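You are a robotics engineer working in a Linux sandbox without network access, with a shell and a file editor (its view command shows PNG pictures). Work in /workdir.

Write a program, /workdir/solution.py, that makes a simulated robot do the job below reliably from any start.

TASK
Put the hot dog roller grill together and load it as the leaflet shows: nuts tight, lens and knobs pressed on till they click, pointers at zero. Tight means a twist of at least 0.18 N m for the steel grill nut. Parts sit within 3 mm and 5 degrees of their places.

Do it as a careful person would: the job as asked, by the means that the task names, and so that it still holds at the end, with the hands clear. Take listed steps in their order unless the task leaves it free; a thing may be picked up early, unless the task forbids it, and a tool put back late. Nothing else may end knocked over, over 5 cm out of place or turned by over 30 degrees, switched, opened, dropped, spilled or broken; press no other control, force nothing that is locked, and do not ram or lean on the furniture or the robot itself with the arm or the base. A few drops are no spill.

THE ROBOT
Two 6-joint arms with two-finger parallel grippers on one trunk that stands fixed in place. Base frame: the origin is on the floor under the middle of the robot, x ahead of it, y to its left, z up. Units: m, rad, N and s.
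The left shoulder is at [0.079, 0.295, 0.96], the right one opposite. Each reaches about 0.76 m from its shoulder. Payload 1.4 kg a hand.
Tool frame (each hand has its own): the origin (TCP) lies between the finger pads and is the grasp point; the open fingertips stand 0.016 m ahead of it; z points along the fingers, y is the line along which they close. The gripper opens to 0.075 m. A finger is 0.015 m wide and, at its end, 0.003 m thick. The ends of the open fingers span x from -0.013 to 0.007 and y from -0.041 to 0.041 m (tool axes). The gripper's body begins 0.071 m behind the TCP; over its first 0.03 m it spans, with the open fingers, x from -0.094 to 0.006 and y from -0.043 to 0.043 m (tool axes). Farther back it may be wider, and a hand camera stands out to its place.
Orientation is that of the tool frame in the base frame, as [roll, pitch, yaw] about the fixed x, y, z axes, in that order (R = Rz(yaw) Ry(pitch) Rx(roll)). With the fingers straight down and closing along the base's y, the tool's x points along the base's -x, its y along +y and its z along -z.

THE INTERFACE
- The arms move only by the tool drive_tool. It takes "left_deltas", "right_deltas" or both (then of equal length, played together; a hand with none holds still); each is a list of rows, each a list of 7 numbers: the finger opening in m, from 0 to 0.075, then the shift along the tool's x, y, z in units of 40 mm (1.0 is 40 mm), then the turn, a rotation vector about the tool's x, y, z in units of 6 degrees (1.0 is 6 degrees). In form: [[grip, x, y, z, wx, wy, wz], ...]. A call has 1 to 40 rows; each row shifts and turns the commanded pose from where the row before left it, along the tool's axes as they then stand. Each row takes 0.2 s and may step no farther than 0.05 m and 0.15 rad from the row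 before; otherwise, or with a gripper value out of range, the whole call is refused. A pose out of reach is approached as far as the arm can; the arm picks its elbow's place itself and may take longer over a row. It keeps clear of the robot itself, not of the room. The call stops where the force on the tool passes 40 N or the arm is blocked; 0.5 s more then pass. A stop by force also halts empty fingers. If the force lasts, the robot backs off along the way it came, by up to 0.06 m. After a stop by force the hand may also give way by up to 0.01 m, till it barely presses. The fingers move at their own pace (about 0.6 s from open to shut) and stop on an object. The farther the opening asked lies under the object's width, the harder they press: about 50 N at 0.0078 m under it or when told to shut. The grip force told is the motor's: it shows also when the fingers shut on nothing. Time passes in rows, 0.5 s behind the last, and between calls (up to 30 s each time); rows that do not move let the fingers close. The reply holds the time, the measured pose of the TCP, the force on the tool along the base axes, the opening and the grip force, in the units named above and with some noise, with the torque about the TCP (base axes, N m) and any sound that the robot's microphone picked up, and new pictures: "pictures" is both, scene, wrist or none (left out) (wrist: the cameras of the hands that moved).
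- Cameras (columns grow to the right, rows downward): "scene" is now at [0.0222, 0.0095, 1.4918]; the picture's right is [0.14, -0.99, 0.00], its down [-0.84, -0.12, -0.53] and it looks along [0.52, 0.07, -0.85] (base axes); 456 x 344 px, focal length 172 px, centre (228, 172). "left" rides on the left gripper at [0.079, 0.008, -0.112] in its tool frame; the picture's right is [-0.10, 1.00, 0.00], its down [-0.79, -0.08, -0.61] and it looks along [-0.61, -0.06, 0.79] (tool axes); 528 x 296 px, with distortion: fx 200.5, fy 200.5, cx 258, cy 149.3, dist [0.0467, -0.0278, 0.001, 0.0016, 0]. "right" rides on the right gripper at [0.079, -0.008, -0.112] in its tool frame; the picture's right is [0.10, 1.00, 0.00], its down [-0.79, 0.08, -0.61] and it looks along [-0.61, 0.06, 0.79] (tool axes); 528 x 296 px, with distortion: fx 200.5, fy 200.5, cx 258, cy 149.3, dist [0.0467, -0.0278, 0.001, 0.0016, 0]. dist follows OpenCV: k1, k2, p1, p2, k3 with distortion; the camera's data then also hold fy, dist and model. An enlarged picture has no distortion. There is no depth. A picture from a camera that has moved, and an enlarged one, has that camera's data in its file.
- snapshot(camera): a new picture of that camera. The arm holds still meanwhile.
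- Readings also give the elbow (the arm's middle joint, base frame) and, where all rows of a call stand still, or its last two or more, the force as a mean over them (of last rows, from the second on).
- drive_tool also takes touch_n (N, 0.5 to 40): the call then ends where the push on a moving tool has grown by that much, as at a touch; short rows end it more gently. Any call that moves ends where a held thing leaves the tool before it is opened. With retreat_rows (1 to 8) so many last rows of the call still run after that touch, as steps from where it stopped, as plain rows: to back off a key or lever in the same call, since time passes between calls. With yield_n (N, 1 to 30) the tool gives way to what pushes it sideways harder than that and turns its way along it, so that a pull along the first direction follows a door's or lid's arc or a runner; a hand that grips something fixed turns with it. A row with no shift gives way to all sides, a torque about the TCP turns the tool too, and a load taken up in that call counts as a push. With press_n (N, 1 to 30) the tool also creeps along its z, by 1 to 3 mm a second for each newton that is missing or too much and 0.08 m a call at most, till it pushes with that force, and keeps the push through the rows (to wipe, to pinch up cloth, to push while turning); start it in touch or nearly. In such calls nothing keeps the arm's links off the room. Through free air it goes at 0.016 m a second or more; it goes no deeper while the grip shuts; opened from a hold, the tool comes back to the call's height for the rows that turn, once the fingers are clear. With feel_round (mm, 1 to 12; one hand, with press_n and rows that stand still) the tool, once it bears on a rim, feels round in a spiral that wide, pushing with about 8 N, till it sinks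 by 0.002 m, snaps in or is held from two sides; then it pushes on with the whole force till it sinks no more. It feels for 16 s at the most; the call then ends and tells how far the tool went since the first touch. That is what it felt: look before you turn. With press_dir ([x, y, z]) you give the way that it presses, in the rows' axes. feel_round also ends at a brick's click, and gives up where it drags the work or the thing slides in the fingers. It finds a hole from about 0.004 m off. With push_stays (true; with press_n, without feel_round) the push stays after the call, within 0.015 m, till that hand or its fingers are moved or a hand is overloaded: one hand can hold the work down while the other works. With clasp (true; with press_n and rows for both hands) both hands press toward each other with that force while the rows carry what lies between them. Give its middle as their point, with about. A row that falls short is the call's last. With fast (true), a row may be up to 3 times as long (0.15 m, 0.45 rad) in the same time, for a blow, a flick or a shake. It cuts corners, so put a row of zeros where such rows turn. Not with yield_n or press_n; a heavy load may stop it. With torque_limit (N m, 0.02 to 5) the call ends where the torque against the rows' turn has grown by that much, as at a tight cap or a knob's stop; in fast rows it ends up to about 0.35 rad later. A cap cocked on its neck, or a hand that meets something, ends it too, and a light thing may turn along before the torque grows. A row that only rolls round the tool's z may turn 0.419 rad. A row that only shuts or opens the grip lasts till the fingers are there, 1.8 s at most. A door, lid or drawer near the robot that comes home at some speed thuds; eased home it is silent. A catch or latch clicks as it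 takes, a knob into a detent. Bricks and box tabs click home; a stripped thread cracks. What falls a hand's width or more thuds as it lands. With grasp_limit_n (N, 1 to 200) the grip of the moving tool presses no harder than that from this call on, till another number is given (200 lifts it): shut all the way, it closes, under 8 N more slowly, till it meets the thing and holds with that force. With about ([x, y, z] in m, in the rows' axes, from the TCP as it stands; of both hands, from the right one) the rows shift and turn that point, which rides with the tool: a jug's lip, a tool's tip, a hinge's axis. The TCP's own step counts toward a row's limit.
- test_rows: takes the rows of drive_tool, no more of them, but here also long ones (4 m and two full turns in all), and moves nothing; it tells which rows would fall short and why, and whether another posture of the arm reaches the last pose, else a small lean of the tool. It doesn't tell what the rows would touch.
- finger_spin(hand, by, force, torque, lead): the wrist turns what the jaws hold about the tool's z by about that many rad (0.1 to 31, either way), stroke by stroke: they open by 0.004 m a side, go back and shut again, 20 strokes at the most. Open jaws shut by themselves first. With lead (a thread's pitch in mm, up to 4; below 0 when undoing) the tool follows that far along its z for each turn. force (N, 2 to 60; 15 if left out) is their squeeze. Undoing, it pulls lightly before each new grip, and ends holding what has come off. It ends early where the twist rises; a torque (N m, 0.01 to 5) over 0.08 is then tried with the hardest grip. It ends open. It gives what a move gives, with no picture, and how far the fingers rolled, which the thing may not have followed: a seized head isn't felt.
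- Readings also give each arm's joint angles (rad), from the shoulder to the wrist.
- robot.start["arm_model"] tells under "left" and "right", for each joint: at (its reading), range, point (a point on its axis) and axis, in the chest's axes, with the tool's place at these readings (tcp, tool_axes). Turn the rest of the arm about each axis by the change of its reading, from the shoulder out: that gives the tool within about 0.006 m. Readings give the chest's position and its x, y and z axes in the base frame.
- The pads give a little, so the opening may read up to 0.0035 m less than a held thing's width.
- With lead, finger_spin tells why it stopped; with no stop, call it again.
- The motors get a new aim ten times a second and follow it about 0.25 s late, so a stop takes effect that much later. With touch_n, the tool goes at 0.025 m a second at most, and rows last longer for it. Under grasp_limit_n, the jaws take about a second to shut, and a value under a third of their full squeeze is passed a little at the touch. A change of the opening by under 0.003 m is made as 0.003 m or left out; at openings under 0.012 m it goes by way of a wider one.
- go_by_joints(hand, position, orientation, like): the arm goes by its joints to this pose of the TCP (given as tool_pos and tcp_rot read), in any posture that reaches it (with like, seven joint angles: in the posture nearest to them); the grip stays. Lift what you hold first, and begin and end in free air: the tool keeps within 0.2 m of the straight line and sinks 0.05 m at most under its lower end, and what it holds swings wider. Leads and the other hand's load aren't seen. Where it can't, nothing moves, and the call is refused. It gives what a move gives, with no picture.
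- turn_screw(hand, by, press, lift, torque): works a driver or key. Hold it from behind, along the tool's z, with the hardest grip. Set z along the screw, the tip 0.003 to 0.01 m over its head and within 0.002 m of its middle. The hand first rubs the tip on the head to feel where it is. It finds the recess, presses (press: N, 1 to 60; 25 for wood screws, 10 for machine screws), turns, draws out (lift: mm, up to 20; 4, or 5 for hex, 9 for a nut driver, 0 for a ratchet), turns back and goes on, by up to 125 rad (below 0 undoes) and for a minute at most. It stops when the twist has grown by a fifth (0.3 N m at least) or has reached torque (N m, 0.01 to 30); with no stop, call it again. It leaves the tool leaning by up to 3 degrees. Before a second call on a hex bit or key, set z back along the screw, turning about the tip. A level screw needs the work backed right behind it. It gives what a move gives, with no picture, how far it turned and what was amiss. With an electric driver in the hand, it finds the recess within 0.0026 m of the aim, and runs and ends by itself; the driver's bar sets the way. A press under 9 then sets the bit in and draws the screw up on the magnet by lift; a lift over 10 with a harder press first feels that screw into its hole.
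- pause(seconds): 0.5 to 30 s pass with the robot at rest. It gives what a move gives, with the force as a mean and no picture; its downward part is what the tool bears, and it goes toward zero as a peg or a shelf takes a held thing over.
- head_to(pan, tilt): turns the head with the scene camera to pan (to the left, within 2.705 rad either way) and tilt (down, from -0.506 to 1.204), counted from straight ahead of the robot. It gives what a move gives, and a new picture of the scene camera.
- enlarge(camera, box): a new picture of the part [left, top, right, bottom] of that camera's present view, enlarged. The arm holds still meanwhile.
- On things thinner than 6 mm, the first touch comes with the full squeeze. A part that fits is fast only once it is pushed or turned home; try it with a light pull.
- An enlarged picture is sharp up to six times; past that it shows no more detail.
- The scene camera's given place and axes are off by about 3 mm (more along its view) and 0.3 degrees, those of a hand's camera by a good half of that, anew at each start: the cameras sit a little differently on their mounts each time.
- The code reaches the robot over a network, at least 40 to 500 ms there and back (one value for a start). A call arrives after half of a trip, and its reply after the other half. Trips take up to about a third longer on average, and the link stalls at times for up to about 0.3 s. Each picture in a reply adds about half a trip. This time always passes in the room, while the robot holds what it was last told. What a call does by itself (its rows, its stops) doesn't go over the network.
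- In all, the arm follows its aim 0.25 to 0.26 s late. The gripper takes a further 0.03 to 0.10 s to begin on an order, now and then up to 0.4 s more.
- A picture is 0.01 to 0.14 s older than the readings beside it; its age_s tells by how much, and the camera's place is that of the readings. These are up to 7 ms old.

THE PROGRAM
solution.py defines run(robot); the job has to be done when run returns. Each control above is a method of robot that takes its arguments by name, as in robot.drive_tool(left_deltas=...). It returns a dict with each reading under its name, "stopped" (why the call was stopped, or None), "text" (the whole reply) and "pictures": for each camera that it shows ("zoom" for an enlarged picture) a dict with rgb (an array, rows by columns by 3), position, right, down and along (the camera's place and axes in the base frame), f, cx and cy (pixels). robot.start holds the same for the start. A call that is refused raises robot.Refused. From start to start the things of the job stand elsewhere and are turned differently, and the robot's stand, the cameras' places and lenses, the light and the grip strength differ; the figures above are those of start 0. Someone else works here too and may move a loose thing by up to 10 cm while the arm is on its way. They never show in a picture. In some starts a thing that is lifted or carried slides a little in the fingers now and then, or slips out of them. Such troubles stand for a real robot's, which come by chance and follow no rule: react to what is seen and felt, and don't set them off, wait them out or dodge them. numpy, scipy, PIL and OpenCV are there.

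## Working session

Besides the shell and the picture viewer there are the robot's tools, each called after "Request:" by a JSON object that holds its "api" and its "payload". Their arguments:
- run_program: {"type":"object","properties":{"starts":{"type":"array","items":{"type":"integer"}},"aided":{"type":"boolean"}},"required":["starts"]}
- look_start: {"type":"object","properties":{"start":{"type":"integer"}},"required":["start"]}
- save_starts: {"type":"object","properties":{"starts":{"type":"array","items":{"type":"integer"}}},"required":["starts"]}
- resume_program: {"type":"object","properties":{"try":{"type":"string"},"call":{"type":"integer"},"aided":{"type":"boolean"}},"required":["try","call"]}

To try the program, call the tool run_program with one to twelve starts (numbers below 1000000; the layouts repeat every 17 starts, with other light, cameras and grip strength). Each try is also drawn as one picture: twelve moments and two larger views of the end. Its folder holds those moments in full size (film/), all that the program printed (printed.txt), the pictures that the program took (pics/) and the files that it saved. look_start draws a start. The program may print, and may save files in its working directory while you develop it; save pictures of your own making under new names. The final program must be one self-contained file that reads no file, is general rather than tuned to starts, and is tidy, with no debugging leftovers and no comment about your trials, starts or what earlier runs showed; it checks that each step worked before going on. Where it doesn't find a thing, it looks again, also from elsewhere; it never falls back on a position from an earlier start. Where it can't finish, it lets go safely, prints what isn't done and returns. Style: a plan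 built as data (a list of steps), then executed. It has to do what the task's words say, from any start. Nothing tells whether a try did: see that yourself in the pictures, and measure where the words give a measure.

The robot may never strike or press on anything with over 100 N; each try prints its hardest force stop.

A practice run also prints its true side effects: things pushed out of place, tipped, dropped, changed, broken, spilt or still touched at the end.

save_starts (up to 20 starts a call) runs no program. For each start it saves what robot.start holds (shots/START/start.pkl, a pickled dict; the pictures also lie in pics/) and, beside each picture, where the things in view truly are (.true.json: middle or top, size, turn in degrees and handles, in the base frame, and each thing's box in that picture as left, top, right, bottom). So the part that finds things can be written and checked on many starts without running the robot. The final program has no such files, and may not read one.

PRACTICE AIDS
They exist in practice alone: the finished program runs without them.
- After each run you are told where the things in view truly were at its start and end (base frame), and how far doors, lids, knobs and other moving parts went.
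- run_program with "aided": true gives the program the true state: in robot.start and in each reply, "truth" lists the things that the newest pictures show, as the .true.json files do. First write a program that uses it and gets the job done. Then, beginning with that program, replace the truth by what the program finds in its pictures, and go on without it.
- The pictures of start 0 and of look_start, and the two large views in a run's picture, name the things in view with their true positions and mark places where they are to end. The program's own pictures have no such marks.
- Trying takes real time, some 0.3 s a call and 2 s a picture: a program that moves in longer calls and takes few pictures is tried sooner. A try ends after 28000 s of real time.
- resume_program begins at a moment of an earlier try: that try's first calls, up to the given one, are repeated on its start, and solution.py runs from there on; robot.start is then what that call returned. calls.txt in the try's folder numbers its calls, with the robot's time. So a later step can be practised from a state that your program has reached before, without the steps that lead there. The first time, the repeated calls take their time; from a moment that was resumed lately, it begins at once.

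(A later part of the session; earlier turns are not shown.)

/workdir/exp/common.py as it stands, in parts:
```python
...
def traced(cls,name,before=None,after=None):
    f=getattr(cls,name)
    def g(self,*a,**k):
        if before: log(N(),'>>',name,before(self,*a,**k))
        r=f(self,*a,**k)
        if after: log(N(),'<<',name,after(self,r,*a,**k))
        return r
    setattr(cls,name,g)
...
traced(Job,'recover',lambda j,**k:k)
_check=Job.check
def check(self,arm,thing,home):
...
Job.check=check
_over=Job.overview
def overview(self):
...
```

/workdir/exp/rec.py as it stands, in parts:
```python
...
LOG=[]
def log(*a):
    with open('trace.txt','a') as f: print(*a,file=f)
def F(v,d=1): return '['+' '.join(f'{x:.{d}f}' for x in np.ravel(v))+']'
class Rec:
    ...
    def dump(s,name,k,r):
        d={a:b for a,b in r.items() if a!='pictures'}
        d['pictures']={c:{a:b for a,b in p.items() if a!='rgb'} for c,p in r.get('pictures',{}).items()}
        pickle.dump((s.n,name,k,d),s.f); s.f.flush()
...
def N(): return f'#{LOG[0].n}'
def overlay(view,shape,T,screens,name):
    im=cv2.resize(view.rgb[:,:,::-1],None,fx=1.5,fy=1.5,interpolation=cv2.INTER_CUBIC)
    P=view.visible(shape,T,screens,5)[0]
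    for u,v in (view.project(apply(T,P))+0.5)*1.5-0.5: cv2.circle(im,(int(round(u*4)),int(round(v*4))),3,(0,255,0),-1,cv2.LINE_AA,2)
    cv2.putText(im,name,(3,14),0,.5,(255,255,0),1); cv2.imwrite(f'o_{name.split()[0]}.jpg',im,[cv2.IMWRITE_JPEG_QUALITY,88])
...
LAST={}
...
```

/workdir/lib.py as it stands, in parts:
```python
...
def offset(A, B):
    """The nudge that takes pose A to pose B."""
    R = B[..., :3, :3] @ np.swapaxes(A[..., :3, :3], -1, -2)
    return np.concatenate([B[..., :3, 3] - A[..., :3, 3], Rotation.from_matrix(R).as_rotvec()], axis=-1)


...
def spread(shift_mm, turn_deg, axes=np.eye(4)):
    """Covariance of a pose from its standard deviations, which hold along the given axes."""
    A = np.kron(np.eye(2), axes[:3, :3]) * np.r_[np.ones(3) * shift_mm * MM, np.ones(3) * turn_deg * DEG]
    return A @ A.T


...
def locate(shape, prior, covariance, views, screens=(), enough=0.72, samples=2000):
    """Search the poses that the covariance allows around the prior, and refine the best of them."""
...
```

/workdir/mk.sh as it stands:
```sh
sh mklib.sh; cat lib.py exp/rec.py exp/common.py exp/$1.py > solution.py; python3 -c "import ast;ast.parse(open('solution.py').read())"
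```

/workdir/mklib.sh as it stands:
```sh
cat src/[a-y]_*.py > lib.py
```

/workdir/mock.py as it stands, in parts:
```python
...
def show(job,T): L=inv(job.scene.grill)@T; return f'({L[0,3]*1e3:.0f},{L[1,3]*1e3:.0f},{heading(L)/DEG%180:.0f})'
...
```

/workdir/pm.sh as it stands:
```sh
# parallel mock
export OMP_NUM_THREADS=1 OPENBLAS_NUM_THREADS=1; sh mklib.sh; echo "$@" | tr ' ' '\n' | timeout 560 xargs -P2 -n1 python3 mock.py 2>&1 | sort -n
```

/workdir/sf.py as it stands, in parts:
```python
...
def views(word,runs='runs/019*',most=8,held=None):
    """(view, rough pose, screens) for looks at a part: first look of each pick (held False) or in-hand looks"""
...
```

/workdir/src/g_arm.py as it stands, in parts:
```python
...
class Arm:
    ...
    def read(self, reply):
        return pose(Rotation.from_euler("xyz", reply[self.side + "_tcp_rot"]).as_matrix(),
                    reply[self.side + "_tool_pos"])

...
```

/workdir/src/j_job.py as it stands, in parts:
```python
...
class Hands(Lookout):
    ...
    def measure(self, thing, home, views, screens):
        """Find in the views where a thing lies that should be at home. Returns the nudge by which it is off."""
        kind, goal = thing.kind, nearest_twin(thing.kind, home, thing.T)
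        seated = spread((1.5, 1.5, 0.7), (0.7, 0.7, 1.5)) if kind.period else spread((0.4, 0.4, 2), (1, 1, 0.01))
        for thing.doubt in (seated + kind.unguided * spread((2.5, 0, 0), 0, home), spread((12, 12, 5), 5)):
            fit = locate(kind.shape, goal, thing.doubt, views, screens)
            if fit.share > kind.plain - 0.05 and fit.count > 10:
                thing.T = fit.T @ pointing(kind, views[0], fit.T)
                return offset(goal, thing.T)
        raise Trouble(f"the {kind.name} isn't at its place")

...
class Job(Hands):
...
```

```bash
cd /workdir && cat src/d_vision.py src/h_head.py; cat mock2.py; cat mock.py
```

```text
# ---------------------------------------------------------------- fitting shapes to pictures

def camera_pose(picture):
    axes = np.array([picture["right"], picture["down"], picture["along"]], float).T
    return pose(Rotation.from_matrix(axes).as_matrix(), picture["position"])


class View:
    """One picture without distortion, and the pose of its camera in the frame of the work.

    Screens are (shape, pose, margin) of whatever may hide things.
    """

    def __init__(self, picture, camera=None):
        self.camera = camera_pose(picture) if camera is None else camera
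        self.f = picture["f"]
        self.centre = np.array([picture["cx"], picture["cy"]]) - 0.5
        self.rgb = np.ascontiguousarray(picture["rgb"][..., :3])
        if picture.get("dist") is not None:
            K = np.array([[self.f, 0, self.centre[0]], [0, self.f, self.centre[1]], [0, 0, 1]])
            size = self.rgb.shape[1::-1]
            maps = cv2.initUndistortRectifyMap(K, np.array(picture["dist"], float), None, K, size, cv2.CV_32FC1)
            self.rgb = cv2.remap(self.rgb, *maps, cv2.INTER_LINEAR, borderMode=cv2.BORDER_REPLICATE)
        self.size = np.array(self.rgb.shape[1::-1])
        mix = np.array([[0.33, 0.5, 0.17], [0.6, -0.6, 0], [0.35, 0.35, -0.7]], np.float32)
        tone = 255 * (self.rgb.astype(np.float32) / 255) ** 0.8
        self.image = cv2.GaussianBlur(tone @ mix.T, (0, 0), 0.8)
        self.maps, self.screens = {}, []

    def project(self, points):
        c = apply(inv(self.camera), points)
        return c[..., :2] / np.maximum(c[..., 2:], 1e-3) * self.f + self.centre

    def rays(self, pixels):
        d = (np.asarray(pixels, float) - self.centre) / self.f
        return np.concatenate([d, np.ones_like(d[..., :1])], axis=-1) @ self.camera[:3, :3].T

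    def at_height(self, pixels, z):
        d = self.rays(pixels)
        return self.camera[:3, 3] + d * ((z - self.camera[2, 3]) / d[..., 2:])

    def holds(self, pixels, margin=3):
        return np.all((pixels >= margin) & (pixels <= self.size - 1 - margin), axis=-1)

    def hidden(self, points, screens=()):
        """Which points lie behind the given screens or the view's own."""
        hidden = np.zeros(len(points), bool)
        for shape, T, margin in [*screens, *self.screens]:
            hidden[~hidden] = shape.hides(apply(inv(T), self.camera[:3, 3]), apply(inv(T), points[~hidden]), margin)
        return hidden

    def sample(self, image, pixels):
        flat = pixels.reshape(len(pixels), -1, 2).astype(np.float32)
        out = cv2.remap(image, flat[..., 0], flat[..., 1], cv2.INTER_LINEAR, borderMode=cv2.BORDER_REPLICATE)
        return out.reshape(pixels.shape[:-1] + image.shape[2:])

    def edge_maps(self, reach):
        """For each of 12 directions, how clear an edge across it lies near each pixel (0 to 1)."""
        if None not in self.maps:
            gx, gy = (cv2.Sobel(self.image, cv2.CV_32F, i, 1 - i) / 8 for i in (1, 0))
            xx, xy, yy = (cv2.GaussianBlur((a * b).sum(axis=2), (0, 0), 1.0)
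                          for a, b in ((gx, gx), (gx, gy), (gy, gy)))
            strength = np.sqrt(np.hypot(xx - yy, 2 * xy))
            angle = 0.5 * np.arctan2(2 * xy, xx - yy)
            crest = strength / (cv2.dilate(strength, np.ones((5, 5), np.uint8)) + 0.3)
            clear = crest ** 2 * strength ** 2 / (strength ** 2 + 6.0)
            self.maps[None] = [clear * np.cos(angle - k * np.pi / 12) ** 16 for k in range(12)]
        if reach not in self.maps:
            disc = cv2.getStructuringElement(cv2.MORPH_ELLIPSE, (2 * reach + 1,) * 2)
            self.maps[reach] = np.array([cv2.GaussianBlur(cv2.dilate(m, disc), (0, 0), 0.5 + 0.6 * reach)
                                         for m in self.maps[None]])
        return self.maps[reach]

    def normals(self, points, steps):
        pixels = self.project(points)
        along = self.project(points + steps) - pixels
        return pixels, unit(along[..., ::-1] * (1, -1)), norm(along)

    def visible(self, shape, T, screens=(), spacing=5.0):
        """Evenly spaced edge points of the shape at T that this picture shows, in the shape's frame."""
        eye = apply(inv(T), self.camera[:3, 3])
        points, steps = shape.edges(eye)
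        pixels, _, length = self.normals(apply(T, points), steps @ T[:3, :3].T)
        ahead = apply(inv(self.camera) @ T, points)[:, 2] > 0.02
        run = np.cumsum(length * (self.holds(pixels) & ahead)) // spacing
        keep = np.flatnonzero(np.diff(run, prepend=0) > 0)
        keep = keep[~shape.hides(eye, points[keep], -0.15 * MM)]
        keep = keep[~self.hidden(apply(T, points[keep]), screens)]
        return points[keep], steps[keep]

    def nearest_edges(self, pixels, normals, reach):
        """Along each normal: how far off the likeliest edge lies, and how clear it is (0 to 1)."""
        n = int(np.ceil(reach)) + 2
        s = np.arange(-n, n + 1.0)
        tangents = normals[:, ::-1] * (1, -1)
        patch = self.sample(self.image, pixels[:, None, None] + s[:, None, None] * normals[:, None, None]
                            + np.array([-1.5, 0, 1.5])[:, None] * tangents[:, None, None])
        profile = patch.mean(axis=2)
        slope = norm(profile[:, 2:] - profile[:, :-2]) / 2
        askew = norm(patch[:, 2:-2, 2] - patch[:, 2:-2, 0]) / 3
        before, here, after = slope[:, :-2], slope[:, 1:-1], slope[:, 2:]
        clear = here ** 2 / (here ** 2 + 6.0) * (here >= before) * (here > after) * (askew < 0.6 * here)
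        place = s[2:-2] + 0.5 * (after - before) / np.maximum(2 * here - before - after, 1e-6) * (clear > 0)
        best = np.argmax(clear * here ** 0.3 * np.exp(-2 * (place / reach) ** 2), axis=1)
        rows = np.arange(len(pixels))
        return place[rows, best], clear[rows, best] * self.holds(pixels)


class Fit:
    """A pose found in pictures, its covariance, and the share of its edges that the pictures bear out."""

    def __init__(self, T, covariance, share, count):
        self.T, self.covariance, self.share, self.count = T, covariance, share, count


def rate_poses(shape, poses, views, screens=(), reach=2, spacing=8.0, like=None):
    """How well the edges of the shape meet the pictures' edges at each of many like poses."""
    total, count = np.zeros(len(poses)), 0
    for view in views:
        points, steps = view.visible(shape, poses[len(poses) // 2] if like is None else like, screens, spacing)
        if not len(points):
            continue
        maps = view.edge_maps(reach)
        for i in range(0, len(poses), 2000):
            turns = poses[i:i + 2000, :3, :3].transpose(0, 2, 1)
            pixels, normals, _ = view.normals(points @ turns + poses[i:i + 2000, None, :3, 3], steps @ turns)
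            k = np.rint(np.arctan2(normals[..., 1], normals[..., 0]) * 12 / np.pi).astype(int) % 12
            u, v = np.clip(np.rint(pixels), 0, view.size - 1).astype(int).transpose(2, 0, 1)
            total[i:i + 2000] += np.where(view.holds(pixels), maps[k, v, u], 0.2).sum(axis=1)
        count += len(points)
    return total / max(count, 1)


def refine(shape, T, views, prior, covariance, screens=(), reaches=(8, 6, 4, 3, 2.5, 2, 2), spacing=5.0):
    """Pull the shape's edges onto the pictures' edges, from T on, held near the prior pose."""
    weight_of_prior = np.linalg.inv(covariance)
    for i, reach in enumerate(reaches):
        if i % 3 == 0:
            seen = [view.visible(shape, T, screens, spacing) for view in views]
        rows, errors, clears = [np.zeros((0, 6))], [np.zeros(0)], [np.zeros(0)]
        for view, (points, steps) in zip(views, seen):
            if len(points):
                world = apply(T, points)
                pixels, normals, _ = view.normals(world, steps @ T[:3, :3].T)
                error, clear = view.nearest_edges(pixels, normals, reach)
                rows.append(pixel_rates(view, world, pixels, normals, T[:3, 3]))
                errors.append(error)
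                clears.append(clear)
        J, error, clear = np.concatenate(rows), np.concatenate(errors), np.concatenate(clears)
        away, d = offset(prior, T), np.zeros(6)
        for _ in range(4):
            left = error - J @ d
            w = clear / (1 + (left / (0.35 * reach)) ** 2) ** 2 / (0.6 * reach) ** 2
            information = J.T @ (J * w[:, None]) + weight_of_prior
            d = np.linalg.solve(information, J.T @ (w * error) - weight_of_prior @ away)
        T = nudged(T, d)
    share = np.mean(clear * np.exp(-(left / 1.2) ** 2)) if len(error) else 0.0
    return Fit(T, np.linalg.inv(information), share, len(error))


def pixel_rates(view, points, pixels, normals, centre):
    """How each pixel moves along its normal as the points are nudged about centre."""
    R = view.camera[:3, :3]
    depth = (points - view.camera[:3, 3]) @ R[:, 2]
    pull = np.c_[normals * view.f, -((pixels - view.centre) * normals).sum(axis=1)] / depth[:, None] @ R.T
    return np.c_[pull, np.cross(points - centre, pull)]


def locate(shape, prior, covariance, views, screens=(), enough=0.72, samples=2000):
    """Search the poses that the covariance allows around the prior, and refine the best of them."""
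    first = refine(shape, prior, views, prior, covariance, screens)
    if first.share >= enough or not first.count:
        return first
    random = np.random.default_rng(0)
    values, vectors = np.linalg.eigh(covariance)
    root = vectors * np.sqrt(np.maximum(values, 0))
    kept = np.zeros((1, 6))
    for scale, reach in ((1.0, 6), (0.4, 3), (0.15, 2)):
        z = np.r_[kept, kept[random.integers(len(kept), size=samples)] + scale * random.normal(size=(samples, 6))]
        poses = nudged(prior, z @ root.T)
        score = rate_poses(shape, poses, views, screens, reach, 14.0, prior) - 0.003 * (z ** 2).sum(axis=1)
        best = np.argsort(-score)[:20]
        kept = z[best]
    fits = [refine(shape, T, views, prior, covariance, screens) for T in poses[best[:3]]]
    whiten = np.linalg.inv(root)
    return max([first, *fits], key=lambda fit: fit.share - 0.003 * norm(whiten @ offset(prior, fit.T)) ** 2)


def zoom_box(wide, points, most):
    """The part of a wide view, of its own proportions, that shows the points; at most so many times enlarged."""
    points = points[apply(inv(wide.camera), points)[:, 2] > 0.02]
    pixels = np.clip(wide.project(points), 0, wide.size) if len(points) else np.array([(0, 0), wide.size])
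    low, high = pixels.min(axis=0), pixels.max(axis=0)
    size = wide.size * np.clip(((high - low) / wide.size).max(), 1 / most, 0.9)
    corner = np.clip((low + high - size) / 2, 0, wide.size - size)
    return [int(c) for c in (*corner, *(corner + size))]


def padded(points, margin):
    return (np.reshape(points, (-1, 1, 3)) + margin * np.r_[np.eye(3), -np.eye(3)]).reshape(-1, 3)


def stitch(views, frame, x, y):
    """One picture, from straight above at 1 mm a pixel, of the ranges x and y of a frame, out of views with one eye."""
    eye = apply(inv(frame), views[0].camera[:3, 3])
    rows, columns = np.arange(x[1], x[0], -MM), np.arange(y[1], y[0], -MM)
    points = apply(frame, np.c_[tuple(grid(rows, columns, [0]))]).reshape(len(rows), -1, 3)
    total, weight = np.zeros(points.shape, np.float32), np.full(points.shape[:2] + (1,), 1e-6, np.float32)
    for view in views:
        pixels = view.project(points)
        inside = np.minimum(pixels, view.size - 1 - pixels).min(axis=2, keepdims=True).clip(0, 60) ** 2
        total += inside * view.sample(view.rgb, pixels)
        weight += inside
    picture = dict(rgb=(total / weight).astype(np.uint8), f=eye[2] / MM,
                   cx=(y[1] - eye[1]) / MM + 0.5, cy=(x[1] - eye[0]) / MM + 0.5)
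    return View(picture, frame @ pose(np.array([-EY, -EX, -EZ]).T, eye))


# ---------------------------------------------------------------- the head camera

class Head:
    """The scene camera. Its pictures define the frame of the work, levelled by the grill."""

    def __init__(self, robot):
        self.robot, self.fix = robot, np.eye(4)
        self.wide = View(robot.start["pictures"]["scene"])

    def take(self, picture):
        return View(picture, camera_pose(picture) @ self.fix)

    def face(self, point):
        d = point - self.wide.camera[:3, 3]
        reply = self.robot.head_to(pan=float(np.arctan2(d[1], d[0])),
                                   tilt=float(min(np.arctan2(-d[2], norm(d[:2])), 1.2)))
        self.wide = self.take(reply["pictures"]["scene"])

    def view(self, points):
        if self.wide.holds(self.wide.project(points), 0).mean() < 0.7:
            self.face(points.mean(axis=0))
        return self.take(self.robot.enlarge(camera="scene", box=zoom_box(self.wide, points, 6))["pictures"]["zoom"])

    def tiles(self, leaflet):
        """Enlarged pictures of the table before and beside the leaflet."""
        square = np.c_[tuple(grid((-0.16, 0, 0.16), (-0.17, 0, 0.17), [0]))]
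        return [self.view(apply(leaflet, square + (x, y, 0))) for y in (-0.45, -0.15, 0.15, 0.45) for x in (-0.24, 0.04)]

    def find_leaflet(self, grill):
        """The pose of the leaflet, which stands behind the grill."""
        behind = grill @ at(x=0.12)
        view = self.view(padded(apply(behind, LEAFLET.corners[0]), 0.03))
        return locate(LEAFLET, behind, spread((15, 10, 0.2), (0.1, 0.1, 4), behind), [view], [(GRILL, grill, 0)]).T

    def find_grill(self):
        """The pose of the grill. Where it doesn't show, the head turns to other parts of the table."""
        for point in ((0.55, 0, TABLE_Z), (0.45, -0.35, TABLE_Z), (0.45, 0.35, TABLE_Z)):
            self.face(point)
            grill = self.spot_grill(self.wide)
            if grill is not None:
                return grill
        raise Trouble("the grill is not to be seen")

    def spot_grill(self, wide):
        """The pose of the grill at the first red patch that its edges fit, or None."""
        red, green, blue = np.moveaxis(wide.rgb.astype(float) + 1, -1, 0)
        mask = cv2.morphologyEx((red > 2.3 * green).astype(np.uint8), cv2.MORPH_CLOSE, np.ones((5, 5)))
        _, _, stats, centres = cv2.connectedComponentsWithStats(mask)
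        for i in 1 + np.argsort(-stats[1:, cv2.CC_STAT_AREA])[:3]:
            middle = wide.at_height(centres[i], TABLE_Z + 0.04)
            view = self.view(padded(middle, 0.2))
            x, y = grid(*[np.arange(-0.07, 0.071, 0.005)] * 2)
            best = []
            for yaw in np.arctan2(middle[1], middle[0]) + np.arange(-90, 91, 3) * DEG:
                poses = at(middle[0] + x, middle[1] + y, TABLE_Z) @ turn(EZ, yaw)
                score = rate_poses(GRILL, poses, [view], reach=3, spacing=25)
                best.append((score.max(), poses[score.argmax()]))
            fits = [locate(GRILL, T, spread((5, 5, 4), (0.3, 0.3, 2)), [view])
                    for _, T in sorted(best, key=lambda b: -b[0])[:3]]
            fit = max(fits, key=lambda f: f.share)
            if fit.share > 0.45:
                view = self.view(apply(fit.T, np.concatenate(GRILL.corners)))
                T = refine(GRILL, fit.T, [view], level(fit.T, TABLE_Z), spread((5, 5, 4), (0.3, 0.3, 2))).T
                change = level(T, TABLE_Z) @ inv(T)
                self.fix = self.fix @ inv(view.camera) @ change @ view.camera
                self.wide.camera = change @ self.wide.camera
                return level(T, TABLE_Z)
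        return None


"""dry run of solution.py with its tracing wrappers"""
import re,sys
src=open('/workdir/mock.py').read()
src=src.replace("open('/workdir/lib.py')","open('/workdir/solution.py')").split("Job.overview=lambda")[0]
src=src.replace("s.job=None; s.worst","s.job=None; s.worst")
exec(src)
START,SEED=int(sys.argv[1]),0; RNG=np.random.default_rng(0)
def head_to(s,**k): return dict(s.start)
Robot.head_to=head_to
Job.survey=survey; Job.find_again=find_again; Arm.give=lambda s,q,w=None:np.zeros(6); Job.wring=lambda *a:True
S._locate=lambda shape,T,*a,**k:Fit(T,np.eye(6)*1e-8,0.8,100)
robot=Robot(START); _b=S.begin
def begin(r): robot.job=_b(r); return robot.job
S.begin=begin
_mp=S.make_plan; S.make_plan=lambda:[s for s in _mp() if any(w in s.name for w in sys.argv[2].split(','))]
S.run(robot); os.system('grep -c . trace.txt; grep "!!" trace.txt | head; ls | wc -l')
"""kinematic stand-in: python3 mock.py START[:seed] ...  (runs the plan with perfect tracking and perfect sight)"""
import sys,os,pickle,json,glob,time,numpy as np,types
os.makedirs('/tmp/mock%d'%os.getpid(),exist_ok=True); os.chdir('/tmp/mock%d'%os.getpid())
S=types.ModuleType('sol'); sys.modules['sol']=S; exec(compile(open('/workdir/lib.py').read(),'lib.py','exec'),S.__dict__)
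globals().update({k:v for k,v in S.__dict__.items() if not k.startswith('__')})
class Robot:
    class Refused(Exception): pass
    def __init__(s,n):
        s.start=pickle.load(open(f'/workdir/shots/{n}/start.pkl','rb')); s.state={k:v for k,v in s.start.items() if k!='pictures'}; s.state.update(stopped=None,text='',pictures={}); s.job=None; s.worst=(1,'')
        s.T={h:pose(Rotation.from_euler('xyz',s.start[h+'_tcp_rot']).as_matrix(),s.start[h+'_tool_pos']) for h in SIDES}
    def drive_tool(s,**k):
        for h in SIDES:
            for r in k.get(h+'_deltas',[]):
                d=np.array(r[1:])*np.repeat((0.04,6*DEG),3); assert norm(d[:3])<=0.05 and norm(d[3:])<=0.15,d
                s.T[h]=s.T[h]@nudged(np.eye(4),d); s.state['t']+=0.2; t=s.job.thing
                s.state.update({h+'_tool_pos':s.T[h][:3,3].copy(),h+'_tcp_rot':Rotation.from_matrix(s.T[h][:3,:3]).as_euler('xyz'),h+'_gripper_width':r[0] or (t.kind.width*MM if t else 0),h+'_contact_force':np.zeros(3),h+'_moment':np.array([0,0,0.3]),h+'_gripper_force':50,'heard':'snap'*(r[0]==0 and not any(a.held for a in s.job.arms))})
        s.state['t']+=0.7; return dict(s.state)
    def enlarge(s,**k): s.state['t']+=0.3; return dict(stopped=None,text='',pictures={'zoom':dict(s.start['pictures'][k['camera']],dist=None)})
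def scene_of(n,seed):
    tr=json.load(open(f'/workdir/shots/{n}/pics/000_scene.true.json'))['things']
    g=[t for t in tr if t['name']=='roller grill'][0]; G=at(*g['centre'][:2],0.74)@turn(EZ,(g['yaw']+90)*DEG)
    sc=Scene(G,G@(at(.136,-.006)@turn(EZ,-5.8*DEG) if n==15 else at(.114,-.002))); K={'pan':PAN,'roller':ROLLER,'cover':COVER,'guard':GUARD,'wiener':WIENER,'nut':NUT,'knob':KNOB}
    for t in tr:
        k=K.get(t['name'].split()[-1])
        if k:
            T=at(*t['centre'][:2],0.74+k.rest*MM)@turn(EZ,(t['yaw']+90*(k in(COVER,KNOB)))*DEG); sc.things.append(Thing(k,T,spread(1,1)))
            if k.stand: sc.fixtures.append((k.stand,T))
    for k,x,y in ((LENS,-.17,0),(KNOB,-.19,-.06),(NUT,-.16,-.12)): sc.things.append(Thing(k,G@at(x,y)@turn(EZ,n*1.3),spread(1,1)))
    if seed:
        for t in sc.things:
            if t.kind in (PAN,COVER):
                for _ in range(200):
                    T=nudged(t.T,np.r_[RNG.uniform(-.04,.04,2),0,0,0,RNG.uniform(-1.57,1.57)])
                    if sc.room(t,T[None],0.01)[0]>0.008: t.T=T; break
    return sc
def survey(self):
    for arm in self.arms: arm.swing([PARKED],0.035)
    self.scene=scene_of(START,SEED)
def observe(self,shape,place,views,*a,**k): return Fit(place(self.x),np.eye(6)*1e-8,0.8,100)
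def find_again(self,t):
    for _ in range(20):
        T=nudged(t.T,np.r_[RNG.normal(size=2)*0.005,0,0,0,RNG.normal()*6*DEG])
        if self.scene.room(t,T[None],0.005)[0]>0: t.T=T; break
    return t
S.pointing=lambda *a:np.eye(4)
Job.overview=lambda s:None; Job.wring=lambda *a:True; Job.survey=survey; Arm.observe=observe; Job.find_again=find_again; Arm.give=lambda s,q,w=None:np.zeros(6); S.locate=lambda shape,T,*a,**k:Fit(T,np.eye(6)*1e-8,0.8,100)
LINE=[]
def tr(name,f):
    g=getattr(Job,name)
    def h(self,p,*a): LINE.append(f(self,p)); return g(self,p,*a)
    setattr(Job,name,h)
def show(job,T): L=inv(job.scene.grill)@T; return f'({L[0,3]*1e3:.0f},{L[1,3]*1e3:.0f},{heading(L)/DEG%180:.0f})'
tr('pick',lambda j,g:f'{g.arm.side[0]}{g.cost:.0f}'); tr('pull',lambda j,p:f'PULL{"top" if p.push else ""}{show(j,p.thing.T)*VERB}{show(j,p.end)*VERB}'); tr('relay',lambda j,r:f'RELAY{"air"*r.in_air}{show(j,r.tool@inv(r.first.hold))*VERB}')
VERB=int(os.environ.get('VERB',0)); ONLY=os.environ.get('ONLY','').split(',')
if __name__=='__main__':
    for a in sys.argv[1:]:
        START,SEED=(list(map(int,a.split(':')))+[0])[:2]; RNG=np.random.default_rng(START*100+SEED); robot=Robot(START); robot.job=job=Job(robot); job.survey(); LINE.clear(); t0=time.process_time(); last=None
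        S.print=lambda *a:LINE.append('!!'+a[0]); job.recover=lambda **k:None
        for step in make_plan():
            home=job.scene.grill@at(*np.multiply(step.place[:3],MM))@turn(EZ,step.place[3]*DEG)
            if step.kind is not last: LINE.append('|'+step.kind.name.split()[-1][:3]); last=step.kind
            try:
                if not any(w in step.name for w in ONLY): raise KeyError
                job.carry_out(step,1)
            except (Trouble,KeyError) as e:
                if isinstance(e,Trouble): LINE.append(f'**FAIL {e} {show(job,job.scene.loose(step.kind)[0].T)}**')
                t=job.scene.loose(step.kind)[0]; t.T,t.placed=home,True
                for arm in job.arms: arm.held=None
        print(a,' '.join(LINE),f't {robot.state["t"]:.0f} cpu {time.process_time()-t0:.0f}',flush=True)
```

```bash
cd /workdir && cat > t1.py <<'EOF'
import sys; sys.path.insert(0,'/tmp'); from ed import sub
sub('j_job.py','''        for thing.doubt in (seated + kind.unguided * spread((2.5, 0, 0), 0, home), spread((12, 12, 5), 5)):
            fit = locate(kind.shape, goal, thing.doubt, views, screens)
''','''        for doubt in (seated + kind.unguided * spread((2.5, 0, 0), 0, home), spread((12, 12, 5), 5)):
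            fit, thing.doubt = locate(kind.shape, goal, doubt, views, screens), doubt
''')
s=open('exp/common.py').read()
a=s.index('_check=Job.check'); b=s.index('_over=Job.overview')
s=s[:a]+'''_measure=Job.measure
def measure(self,thing,home,views,sc):
    try: return _measure(self,thing,home,views,sc)
    finally:
        fit=LAST['fit']; prior,cov=LAST['prior'],LAST['cov']
        if views[-1] is not None:
            for i,v in enumerate(views): overlay(v,thing.kind.shape,fit.T,sc,f'{LOG[0].n:04d}_check{i} {fit.share:.2f}')
            log(N(),'<< check',thing.kind.name,f'share {fit.share:.2f} n {fit.count} off',F(offset(prior,fit.T)*U),'sd',F(np.sqrt(np.diag(fit.covariance))*U,2),show(self,fit.T))
            for v in views: v.maps={}
            pickle.dump((thing.kind.name,prior,cov,[({k:x for k,x in v.__dict__.items() if k not in('image','screens')},[(sh.__dict__,T,m) for sh,T,m in v.screens]) for v in views],self.scene.grill,[(t.kind.name,t.T) for t in self.scene.things if t is not thing],[(sh.__dict__,T,m) for sh,T,m in sc[:1]],None),open(f'chk_{LOG[0].n:04d}.pkl','wb'))
Job.measure=measure
traced(Job,'centre',lambda j,t,h:t.kind.name)
traced(Job,'take_hold',lambda j,g:f'{g.thing.kind.name} {g.arm.side}')
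'''+s[b:]
open('exp/common.py','w').write(s)
EOF
python3 t1.py && sh mk.sh e13 && time python3 mock2.py 0 "roller 1,left nut,lens,left knob,wiener 1,drip"
```

```text
275
#2 !! [1, 4, 2, 5, 2, 2, 1, 1]
#199 !! END t 273 cpu 20
97
#2 [1, 4, 2, 5, 2, 2, 1, 1]
#199 END t 273 cpu 20
real	0m13.770s
user	0m19.604s
sys	0m0.492s
```

```bash
cd /workdir && ONLY=guard,wiener,lens sh pm.sh 0 1 2 3 4 5 6 7 8 9 10 11 12 13 14 15 16
```

```text
0 |pan |rol |cov |nut |len l3 |kno |gua r4 |wie l10 r7 r5 r4 t 230 cpu 4
1 |pan |rol |cov |nut |len l3 |kno |gua r3 |wie r8 r6 r4 r3 t 220 cpu 4
2 |pan |rol |cov |nut |len l2 |kno |gua RELAYair r4 l4 |wie l2 l3 l5 l8 t 241 cpu 5
3 |pan |rol |cov |nut |len r3 |kno |gua r3 |wie r8 r6 r4 r3 t 204 cpu 4
4 |pan |rol |cov |nut |len r3 |kno |gua r3 |wie r8 r6 r4 r3 t 206 cpu 5
5 |pan |rol |cov |nut |len r2 |kno |gua r4 |wie r2 r2 r2 r3 t 198 cpu 6
6 |pan |rol |cov |nut |len l3 |kno |gua r4 |wie l10 r7 r5 r4 t 230 cpu 5
7 |pan |rol |cov |nut |len l3 |kno |gua r4 |wie l9 r7 r5 r4 t 230 cpu 5
8 |pan |rol |cov |nut |len l3 |kno |gua r3 |wie r8 r6 r4 r3 t 232 cpu 5
9 |pan |rol |cov |nut |len l3 |kno |gua r4 |wie l10 r7 r5 r4 t 231 cpu 5
10 |pan |rol |cov |nut |len l3 |kno |gua r4 |wie l10 r7 r5 r4 t 230 cpu 5
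11 |pan |rol |cov |nut |len l3 |kno |gua r4 |wie l9 r7 r5 r4 t 232 cpu 5
12 |pan |rol |cov |nut |len l2 |kno |gua r6 |wie l7 l5 l5 r6 t 239 cpu 5
13 |pan |rol |cov |nut |len l3 |kno |gua r4 |wie l8 r6 r5 r4 t 230 cpu 5
14 |pan |rol |cov |nut |len l3 |kno |gua r4 |wie l10 r7 r5 r4 t 235 cpu 5
15 |pan |rol |cov |nut |len r2 |kno |gua r3 |wie r2 r2 r2 r2 t 191 cpu 6
16 |pan |rol |cov |nut |len l3 |kno |gua r4 |wie l10 r7 r5 r4 t 230 cpu 5
```

```bash
cd /workdir && cp -r src src_ctx9 && sh mk.sh e13
```

```text
(no output)
```

Request:
{"api": "run_program", "payload": {"starts": [34,36,37,38]}}

```text
start 34: the program ran to its end; ended at 1402 s after 756 calls; force stops 0; side effects: none; picture: runs/021_start34/film.png
truly, at the start (base frame, m): roller grill middle [0.57, 0.015, 0.795], turned -90.0 degrees; black drip pan middle [0.71, -0.352, 0.748], turned -79.0 degrees; grill roller middle [0.462, 0.427, 0.76], turned 2.0 degrees; grill roller middle [0.463, 0.377, 0.76], turned 2.0 degrees; grill roller middle [0.465, 0.327, 0.76], turned 2.0 degrees; grill roller middle [0.467, 0.277, 0.76], turned 2.0 degrees; grill roller middle [0.469, 0.225, 0.76], turned 2.0 degrees; axle cover middle [0.644, 0.314, 0.746], turned -6.0 degrees; axle cover middle [0.768, 0.317, 0.746], turned 57.0 degrees; splash guard middle [0.475, -0.403, 0.782], turned -7.0 degrees; smoked wiener middle [0.468, -0.174, 0.756], turned 0.0 degrees; smoked wiener middle [0.468, -0.224, 0.756], turned 0.0 degrees; smoked wiener middle [0.468, -0.277, 0.756], turned 0.0 degrees; smoked wiener middle [0.468, -0.324, 0.756], turned 0.0 degrees; steel grill nut middle [0.425, 0.138, 0.749], turned -26.0 degrees; grill knob middle [0.367, 0.066, 0.751], turned -109.0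 degrees
truly, at the end (base frame, m): roller grill middle [0.569, 0.015, 0.795], turned -90.0 degrees; black drip pan middle [0.594, 0.012, 0.793], turned 90.0 degrees; grill roller middle [0.656, 0.014, 0.816], turned -90.0 degrees; grill roller middle [0.535, 0.014, 0.816], turned -90.0 degrees; grill roller middle [0.626, 0.014, 0.816], turned -90.0 degrees; grill roller middle [0.595, 0.014, 0.816], turned -90.0 degrees; grill roller middle [0.566, 0.014, 0.816], turned -90.0 degrees; axle cover middle [0.596, 0.126, 0.831], turned -90.0 degrees; axle cover middle [0.595, -0.098, 0.831], turned 90.0 degrees; splash guard middle [0.509, 0.016, 0.825], turned 90.0 degrees; smoked wiener middle [0.641, 0.013, 0.83], turned 90.0 degrees; smoked wiener middle [0.611, 0.014, 0.83], turned 90.0 degrees; smoked wiener middle [0.551, 0.013, 0.83], turned 90.0 degrees; smoked wiener middle [0.581, 0.013, 0.831], turned 90.0 degrees; steel grill nut middle [0.596, -0.097, 0.846], turned -97.0 degrees; grill knob middle [0.482, 0.07, 0.796], turned -90.0 degrees
#14 [1, 4, 2, 5, 2, 2, 0, 1]
#107 roller 1: stopped in row 6 (left hand): the held thing left the tool; the commanded pose is now the measured one
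#224 roller 5: the roller isn't where it was
#756 END t 1402 cpu 109

start 36: the program ran to its end; ended at 1631 s after 1316 calls; force stops 0; side effects: none; picture: runs/021_start36/film.png
truly, at the start (base frame, m): roller grill middle [0.463, 0.343, 0.795], turned -45.0 degrees; black drip pan middle [0.789, 0.213, 0.748], turned 81.0 degrees; grill roller middle [0.139, 0.581, 0.76], turned 45.0 degrees; grill roller middle [0.175, 0.546, 0.76], turned 45.0 degrees; grill roller middle [0.21, 0.511, 0.76], turned 45.0 degrees; grill roller middle [0.246, 0.476, 0.76], turned 45.0 degrees; grill roller middle [0.282, 0.44, 0.76], turned 45.0 degrees; axle cover middle [0.354, 0.762, 0.746], turned 179.0 degrees; axle cover middle [0.429, 0.644, 0.746], turned 125.0 degrees; splash guard middle [0.671, -0.024, 0.782], turned 42.0 degrees; smoked wiener middle [0.513, 0.123, 0.756], turned 43.0 degrees; smoked wiener middle [0.547, 0.086, 0.756], turned 43.0 degrees; smoked wiener middle [0.583, 0.047, 0.756], turned 43.0 degrees; smoked wiener middle [0.615, 0.012, 0.756], turned 43.0 degrees; steel grill nut middle [0.258, 0.313, 0.749], turned 66.0 degrees; grill knob middle [0.287, 0.26, 0.751], turned 93.0 degrees
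truly, at the end (base frame, m): roller grill middle [0.463, 0.343, 0.795], turned -45.0 degrees; black drip pan middle [0.48, 0.365, 0.793], turned -45.0 degrees; grill roller middle [0.139, 0.581, 0.76], turned 45.0 degrees; grill roller middle [0.449, 0.309, 0.823], turned -46.0 degrees; grill roller middle [0.471, 0.329, 0.817], turned -45.0 degrees; grill roller middle [0.503, 0.383, 0.816], turned -45.0 degrees; grill roller middle [0.525, 0.404, 0.816], turned -45.0 degrees; axle cover middle [0.357, 0.76, 0.746], turned 178.0 degrees; axle cover middle [0.429, 0.644, 0.746], turned 125.0 degrees; splash guard middle [0.671, -0.024, 0.782], turned 42.0 degrees; smoked wiener middle [0.513, 0.123, 0.756], turned 43.0 degrees; smoked wiener middle [0.547, 0.086, 0.756], turned 43.0 degrees; smoked wiener middle [0.583, 0.047, 0.756], turned 43.0 degrees; smoked wiener middle [0.615, 0.012, 0.756], turned 43.0 degrees; steel grill nut middle [0.258, 0.313, 0.749], turned 66.0 degrees; grill knob middle [0.287, 0.26, 0.751], turned 93.0 degrees
#16 [1, 4, 2, 2, 2, 2, 1, 1]
#59 drip pan: the fingers missed the drip pan
#89 drip pan: stopped in row 6 (left hand): the held thing left the tool; the commanded pose is now the measured one
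#217 roller 3: the roller isn't where it was
#237 roller 3: the roller isn't where it was
#298 roller 3: the roller doesn't go into its place
#348 roller 3: the roller doesn't go into its place
#372 roller 3: stopped in row 5 (left hand): the held thing left the tool; the commanded pose is now the measured one
#431 roller 3: the roller doesn't go into its place
#504 roller 3: the roller doesn't go into its place
#554 roller 3: the roller doesn't go into its place
#571 GAVE UP roller 3 it went wrong too often
#600 roller 4: the roller sits 4.9 mm and 1.5 degrees off
#631 roller 4: the roller sits 4.3 mm and 0.9 degrees off
#663 roller 4: the roller sits 5.0 mm and 1.7 degrees off
#696 roller 4: the roller sits 8.2 mm and 10.0 degrees off
#743 roller 4: the roller sits 5.4 mm and 1.2 degrees off
#782 roller 5: no hand gets hold of the roller
#801 roller 5: the roller isn't where it was
#899 left axle cover: the axle cover doesn't go into its place
#944 left axle cover: the axle cover doesn't go into its place
#1011 left axle cover: the axle cover doesn't go into its place
#1058 left axle cover: the axle cover doesn't go into its place
#1123 left axle cover: the axle cover doesn't go into its place
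#1171 left axle cover: the axle cover doesn't go into its place
#1243 left axle cover: the axle cover doesn't go into its place
#1296 left axle cover: the axle cover doesn't go into its place
#1313 GAVE UP left axle cover it went wrong too often
#1316 END t 1630 cpu 267

start 37: the program ran to its end; ended at 1256 s after 567 calls; force stops 0; side effects: none; picture: runs/021_start37/film.png
truly, at the start (base frame, m): roller grill middle [0.569, -0.035, 0.795], turned -90.0 degrees; black drip pan middle [0.753, -0.339, 0.748], turned 167.0 degrees; grill roller middle [0.474, 0.353, 0.76], turned -2.0 degrees; grill roller middle [0.472, 0.303, 0.76], turned -2.0 degrees; grill roller middle [0.47, 0.253, 0.76], turned -2.0 degrees; grill roller middle [0.469, 0.203, 0.76], turned -2.0 degrees; grill roller middle [0.467, 0.152, 0.76], turned -2.0 degrees; axle cover middle [0.649, 0.364, 0.746], turned 173.0 degrees; axle cover middle [0.773, 0.347, 0.746], turned 77.0 degrees; splash guard middle [0.482, -0.463, 0.782], turned 1.0 degrees; smoked wiener middle [0.475, -0.217, 0.756], turned 2.0 degrees; smoked wiener middle [0.476, -0.267, 0.756], turned 2.0 degrees; smoked wiener middle [0.478, -0.32, 0.756], turned 2.0 degrees; smoked wiener middle [0.48, -0.367, 0.756], turned 2.0 degrees; steel grill nut middle [0.4, 0.088, 0.749], turned -24.0 degrees; grill knob middle [0.43, 0.03, 0.751], turned -86.0 degrees
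truly, at the end (base frame, m): roller grill middle [0.569, -0.035, 0.795], turned -90.0 degrees; black drip pan middle [0.594, -0.037, 0.793], turned -90.0 degrees; grill roller middle [0.626, -0.036, 0.816], turned -90.0 degrees; grill roller middle [0.536, -0.035, 0.816], turned -90.0 degrees; grill roller middle [0.566, -0.035, 0.816], turned -90.0 degrees; grill roller middle [0.597, -0.036, 0.816], turned -90.0 degrees; grill roller middle [0.655, -0.035, 0.816], turned -90.0 degrees; axle cover middle [0.597, 0.077, 0.831], turned 90.0 degrees; axle cover middle [0.773, 0.347, 0.746], turned 77.0 degrees; splash guard middle [0.482, -0.463, 0.782], turned 1.0 degrees; smoked wiener middle [0.475, -0.217, 0.756], turned 2.0 degrees; smoked wiener middle [0.476, -0.267, 0.756], turned 2.0 degrees; smoked wiener middle [0.478, -0.32, 0.756], turned 2.0 degrees; smoked wiener middle [0.48, -0.367, 0.756], turned 2.0 degrees; steel grill nut middle [0.4, 0.088, 0.749], turned -24.0 degrees; grill knob middle [0.43, 0.03, 0.751], turned -86.0 degrees
#14 [1, 4, 2, 5, 2, 2, 1, 1]
#86 drip pan: the fingers missed the drip pan
#131 drip pan: no drip pan is to be seen
#164 drip pan: no drip pan is to be seen
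#197 drip pan: no drip pan is to be seen
#230 drip pan: no drip pan is to be seen
#263 drip pan: no drip pan is to be seen
#296 drip pan: no drip pan is to be seen
#329 drip pan: no drip pan is to be seen
#330 GAVE UP drip pan it went wrong too often
#501 right axle cover: the fingers missed the axle cover
#509 right axle cover: the axle cover isn't where it was
#517 right axle cover: the axle cover isn't where it was
#525 right axle cover: the axle cover isn't where it was
#533 right axle cover: the axle cover isn't where it was
#541 right axle cover: the axle cover isn't where it was
#549 right axle cover: the axle cover isn't where it was
#557 right axle cover: the axle cover isn't where it was
#564 GAVE UP right axle cover it went wrong too often
#567 END t 1255 cpu 121

start 38: the program ran to its end; ended at 1483 s after 721 calls; force stops 0; side effects: none; picture: runs/021_start38/film.png
truly, at the start (base frame, m): roller grill middle [0.569, -0.035, 0.795], turned -90.0 degrees; black drip pan middle [0.674, -0.335, 0.748], turned 98.0 degrees; grill roller middle [0.494, 0.4, 0.76], turned 0.0 degrees; grill roller middle [0.494, 0.35, 0.76], turned 0.0 degrees; grill roller middle [0.495, 0.3, 0.76], turned 0.0 degrees; grill roller middle [0.495, 0.25, 0.76], turned 0.0 degrees; grill roller middle [0.495, 0.198, 0.76], turned 0.0 degrees; axle cover middle [0.638, 0.28, 0.746], turned 0.0 degrees; axle cover middle [0.731, 0.283, 0.746], turned 1.0 degrees; splash guard middle [0.474, -0.455, 0.782], turned 2.0 degrees; smoked wiener middle [0.452, -0.216, 0.756], turned 1.0 degrees; smoked wiener middle [0.453, -0.266, 0.756], turned 1.0 degrees; smoked wiener middle [0.454, -0.319, 0.756], turned 1.0 degrees; smoked wiener middle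 [0.455, -0.366, 0.756], turned 1.0 degrees; steel grill nut middle [0.437, 0.143, 0.749], turned -72.0 degrees; grill knob middle [0.404, 0.063, 0.751], turned -59.0 degrees
truly, at the end (base frame, m): roller grill middle [0.569, -0.035, 0.795], turned -90.0 degrees; black drip pan middle [0.594, -0.034, 0.793], turned 90.0 degrees; grill roller middle [0.656, -0.034, 0.816], turned -90.0 degrees; grill roller middle [0.566, -0.036, 0.816], turned -90.0 degrees; grill roller middle [0.595, -0.035, 0.816], turned -90.0 degrees; grill roller middle [0.535, -0.036, 0.816], turned -90.0 degrees; grill roller middle [0.625, -0.035, 0.816], turned -90.0 degrees; axle cover middle [0.595, 0.077, 0.831], turned 90.0 degrees; axle cover middle [0.597, -0.147, 0.831], turned -90.0 degrees; splash guard middle [0.509, -0.035, 0.825], turned 90.0 degrees; smoked wiener middle [0.641, -0.036, 0.83], turned 90.0 degrees; smoked wiener middle [0.551, -0.035, 0.83], turned 90.0 degrees; smoked wiener middle [0.581, -0.037, 0.831], turned 90.0 degrees; smoked wiener middle [0.61, -0.037, 0.83], turned 90.0 degrees; steel grill nut middle [0.596, 0.077, 0.846], turned -142.0 degrees; grill knob middle [0.482, 0.02, 0.796], turned -88.0 degrees
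#14 [1, 4, 2, 5, 2, 2, 1, 1]
#163 roller 4: the roller isn't where it was
#721 END t 1482 cpu 114
```

View /workdir/runs/021_start34/film.png

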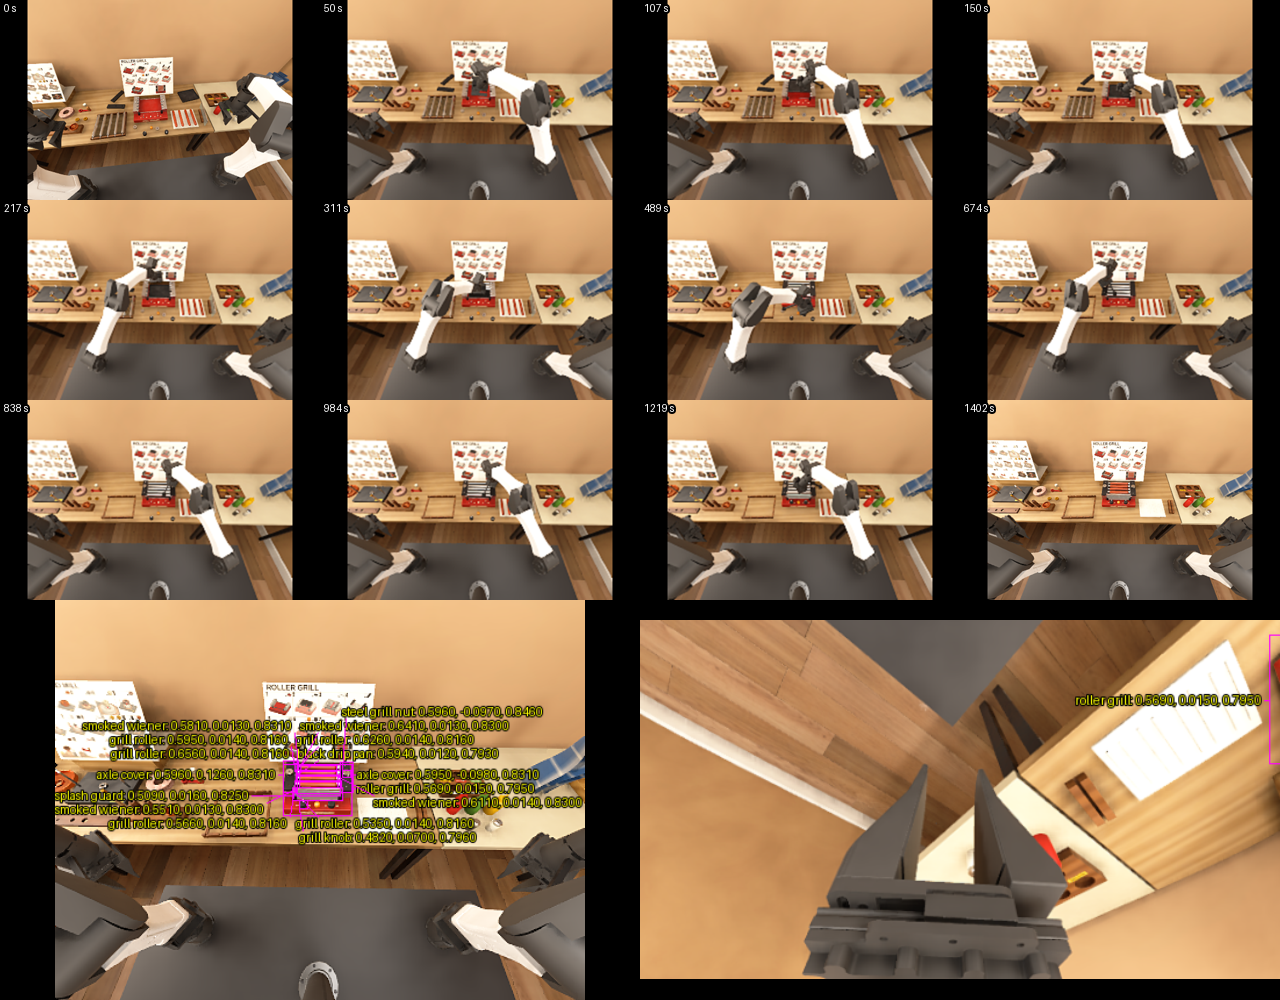

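```bash
cd /workdir; grep -n -E "STEP|!!|>>|<<|OVER|STOPPED|HEARD|jaws" runs/021_start37/trace.txt | head -60 | cut -c1-220
```

```text
5:#14 !! [1, 4, 2, 5, 2, 2, 1, 1]
7:#14 == STEP drip pan t 9 cpu 21
16:#22 >> relay drip pan right->right cost 11.3 to [124.0 -287.6 0.0] yaw -0.4
17:#22 >> pick drip pan right cost 6.1 hold [-51 -64 23] tilt 40 lean 0 [183.9 -302.9 0.7] yaw 167.4
18:#22 >> take_hold drip pan right
23:#27  jaws r 0.0 -> 2.4 f 50 moved [1.1 0.1 -0.1 0.2 -0.5 0.0] F [1.7 -0.1 1.2]
35:#38 << lower True [123.4 -287.4 0.2] yaw -0.2
36:#40  jaws r 22.0 -> 22.2 f 0 moved [1.4 -0.7 1.0 -0.2 -0.3 -0.1] F [-0.2 -0.2 -0.1]
38:#41 >> pick drip pan right cost 5.3 hold [36 -64 23] tilt 40 lean 0 [123.4 -287.4 0.0] yaw -0.2
39:#41 >> take_hold drip pan right
45:#47  jaws r 0.0 -> 2.4 f 50 moved [-0.3 -0.1 -2.1 -0.0 0.2 -0.0] F [-0.7 -0.1 0.2]
57:#57 OVER share 0.62 n 634 off [0.6 -0.1 -0.2 -0.0 -0.2 0.0]
73:#71 << lower True [25.7 0.6 46.0] yaw -89.7
74:#73  jaws r 22.0 -> 22.5 f 0 moved [0.6 0.1 -0.4 0.0 -0.0 0.0] F [0.1 1.3 -0.7]
76:#74 >> centre drip pan
78:#76 OVER share 0.66 n 877 off [0.6 0.1 -0.3 0.1 -0.2 0.0]
79:#76 << check drip pan share 0.87 n 121 off [-1.0 -2.7 -0.0 0.1 -0.9 -0.2] sd [0.54 0.20 0.62 0.37 0.18 0.27] [25.5 -2.7 45.0] yaw -90.2
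80:#76 >> take_hold drip pan right
85:#81  jaws r 0.0 -> 6.3 f 50 moved [-5.3 0.0 -0.6 -0.1 1.3 -0.2] F [-1.7 -1.0 1.7]
86:#82  jaws r 22.0 -> 22.2 f 0 moved [4.9 2.7 0.1 0.5 -0.8 0.3] F [1.1 0.1 0.6]
89:#85  jaws r 0.0 -> 6.3 f 50 moved [-4.5 -0.9 -0.7 -0.1 1.3 -0.5] F [1.0 0.7 0.7]
90:#86  jaws r 22.0 -> 22.2 f 0 moved [2.8 0.1 0.6 0.0 -1.0 0.1] F [2.1 0.7 1.6]
91:#86 !! drip pan: the fingers missed the drip pan
92:#86 >> recover {'keep_hold': True}
93:#88  jaws r 22.2 -> 22.2 f 0 moved [0.1 0.1 0.3 -0.0 0.0 0.1] F [-0.2 -0.2 -0.3]
95:#90 OVER share 0.67 n 605 off [1.0 0.0 -0.5 0.0 -0.3 0.1]
96:#90 >> find_again drip pan [27.7 -1.4 44.6] yaw -90.3
98:#92 << sight drip pan none
99:#100 << sight drip pan none
109:#110 << sight drip pan none
112:#113 << sight drip pan none
115:#116 << sight drip pan none
118:#119 << sight drip pan none
121:#122 << sight drip pan none
124:#125 << sight drip pan none
127:#128 << sight drip pan none
130:#131 << sight drip pan none
131:#131 !! drip pan: no drip pan is to be seen
132:#131 >> recover {'keep_hold': False}
133:#132 OVER share 0.64 n 876 off [1.2 0.0 -0.2 0.0 -0.6 0.1]
135:#141 << sight drip pan none
137:#143 << sight drip pan none
140:#146 << sight drip pan none
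143:#149 << sight drip pan none
146:#152 << sight drip pan none
149:#155 << sight drip pan none
152:#158 << sight drip pan none
155:#161 << sight drip pan none
158:#164 << sight drip pan none
159:#164 !! drip pan: no drip pan is to be seen
160:#164 >> recover {'keep_hold': True}
161:#165 OVER share 0.64 n 876 off [1.2 -0.0 -0.2 0.0 -0.6 0.1]
163:#174 << sight drip pan none
165:#176 << sight drip pan none
168:#179 << sight drip pan none
171:#182 << sight drip pan none
174:#185 << sight drip pan none
177:#188 << sight drip pan none
180:#191 << sight drip pan none
183:#194 << sight drip pan none
```

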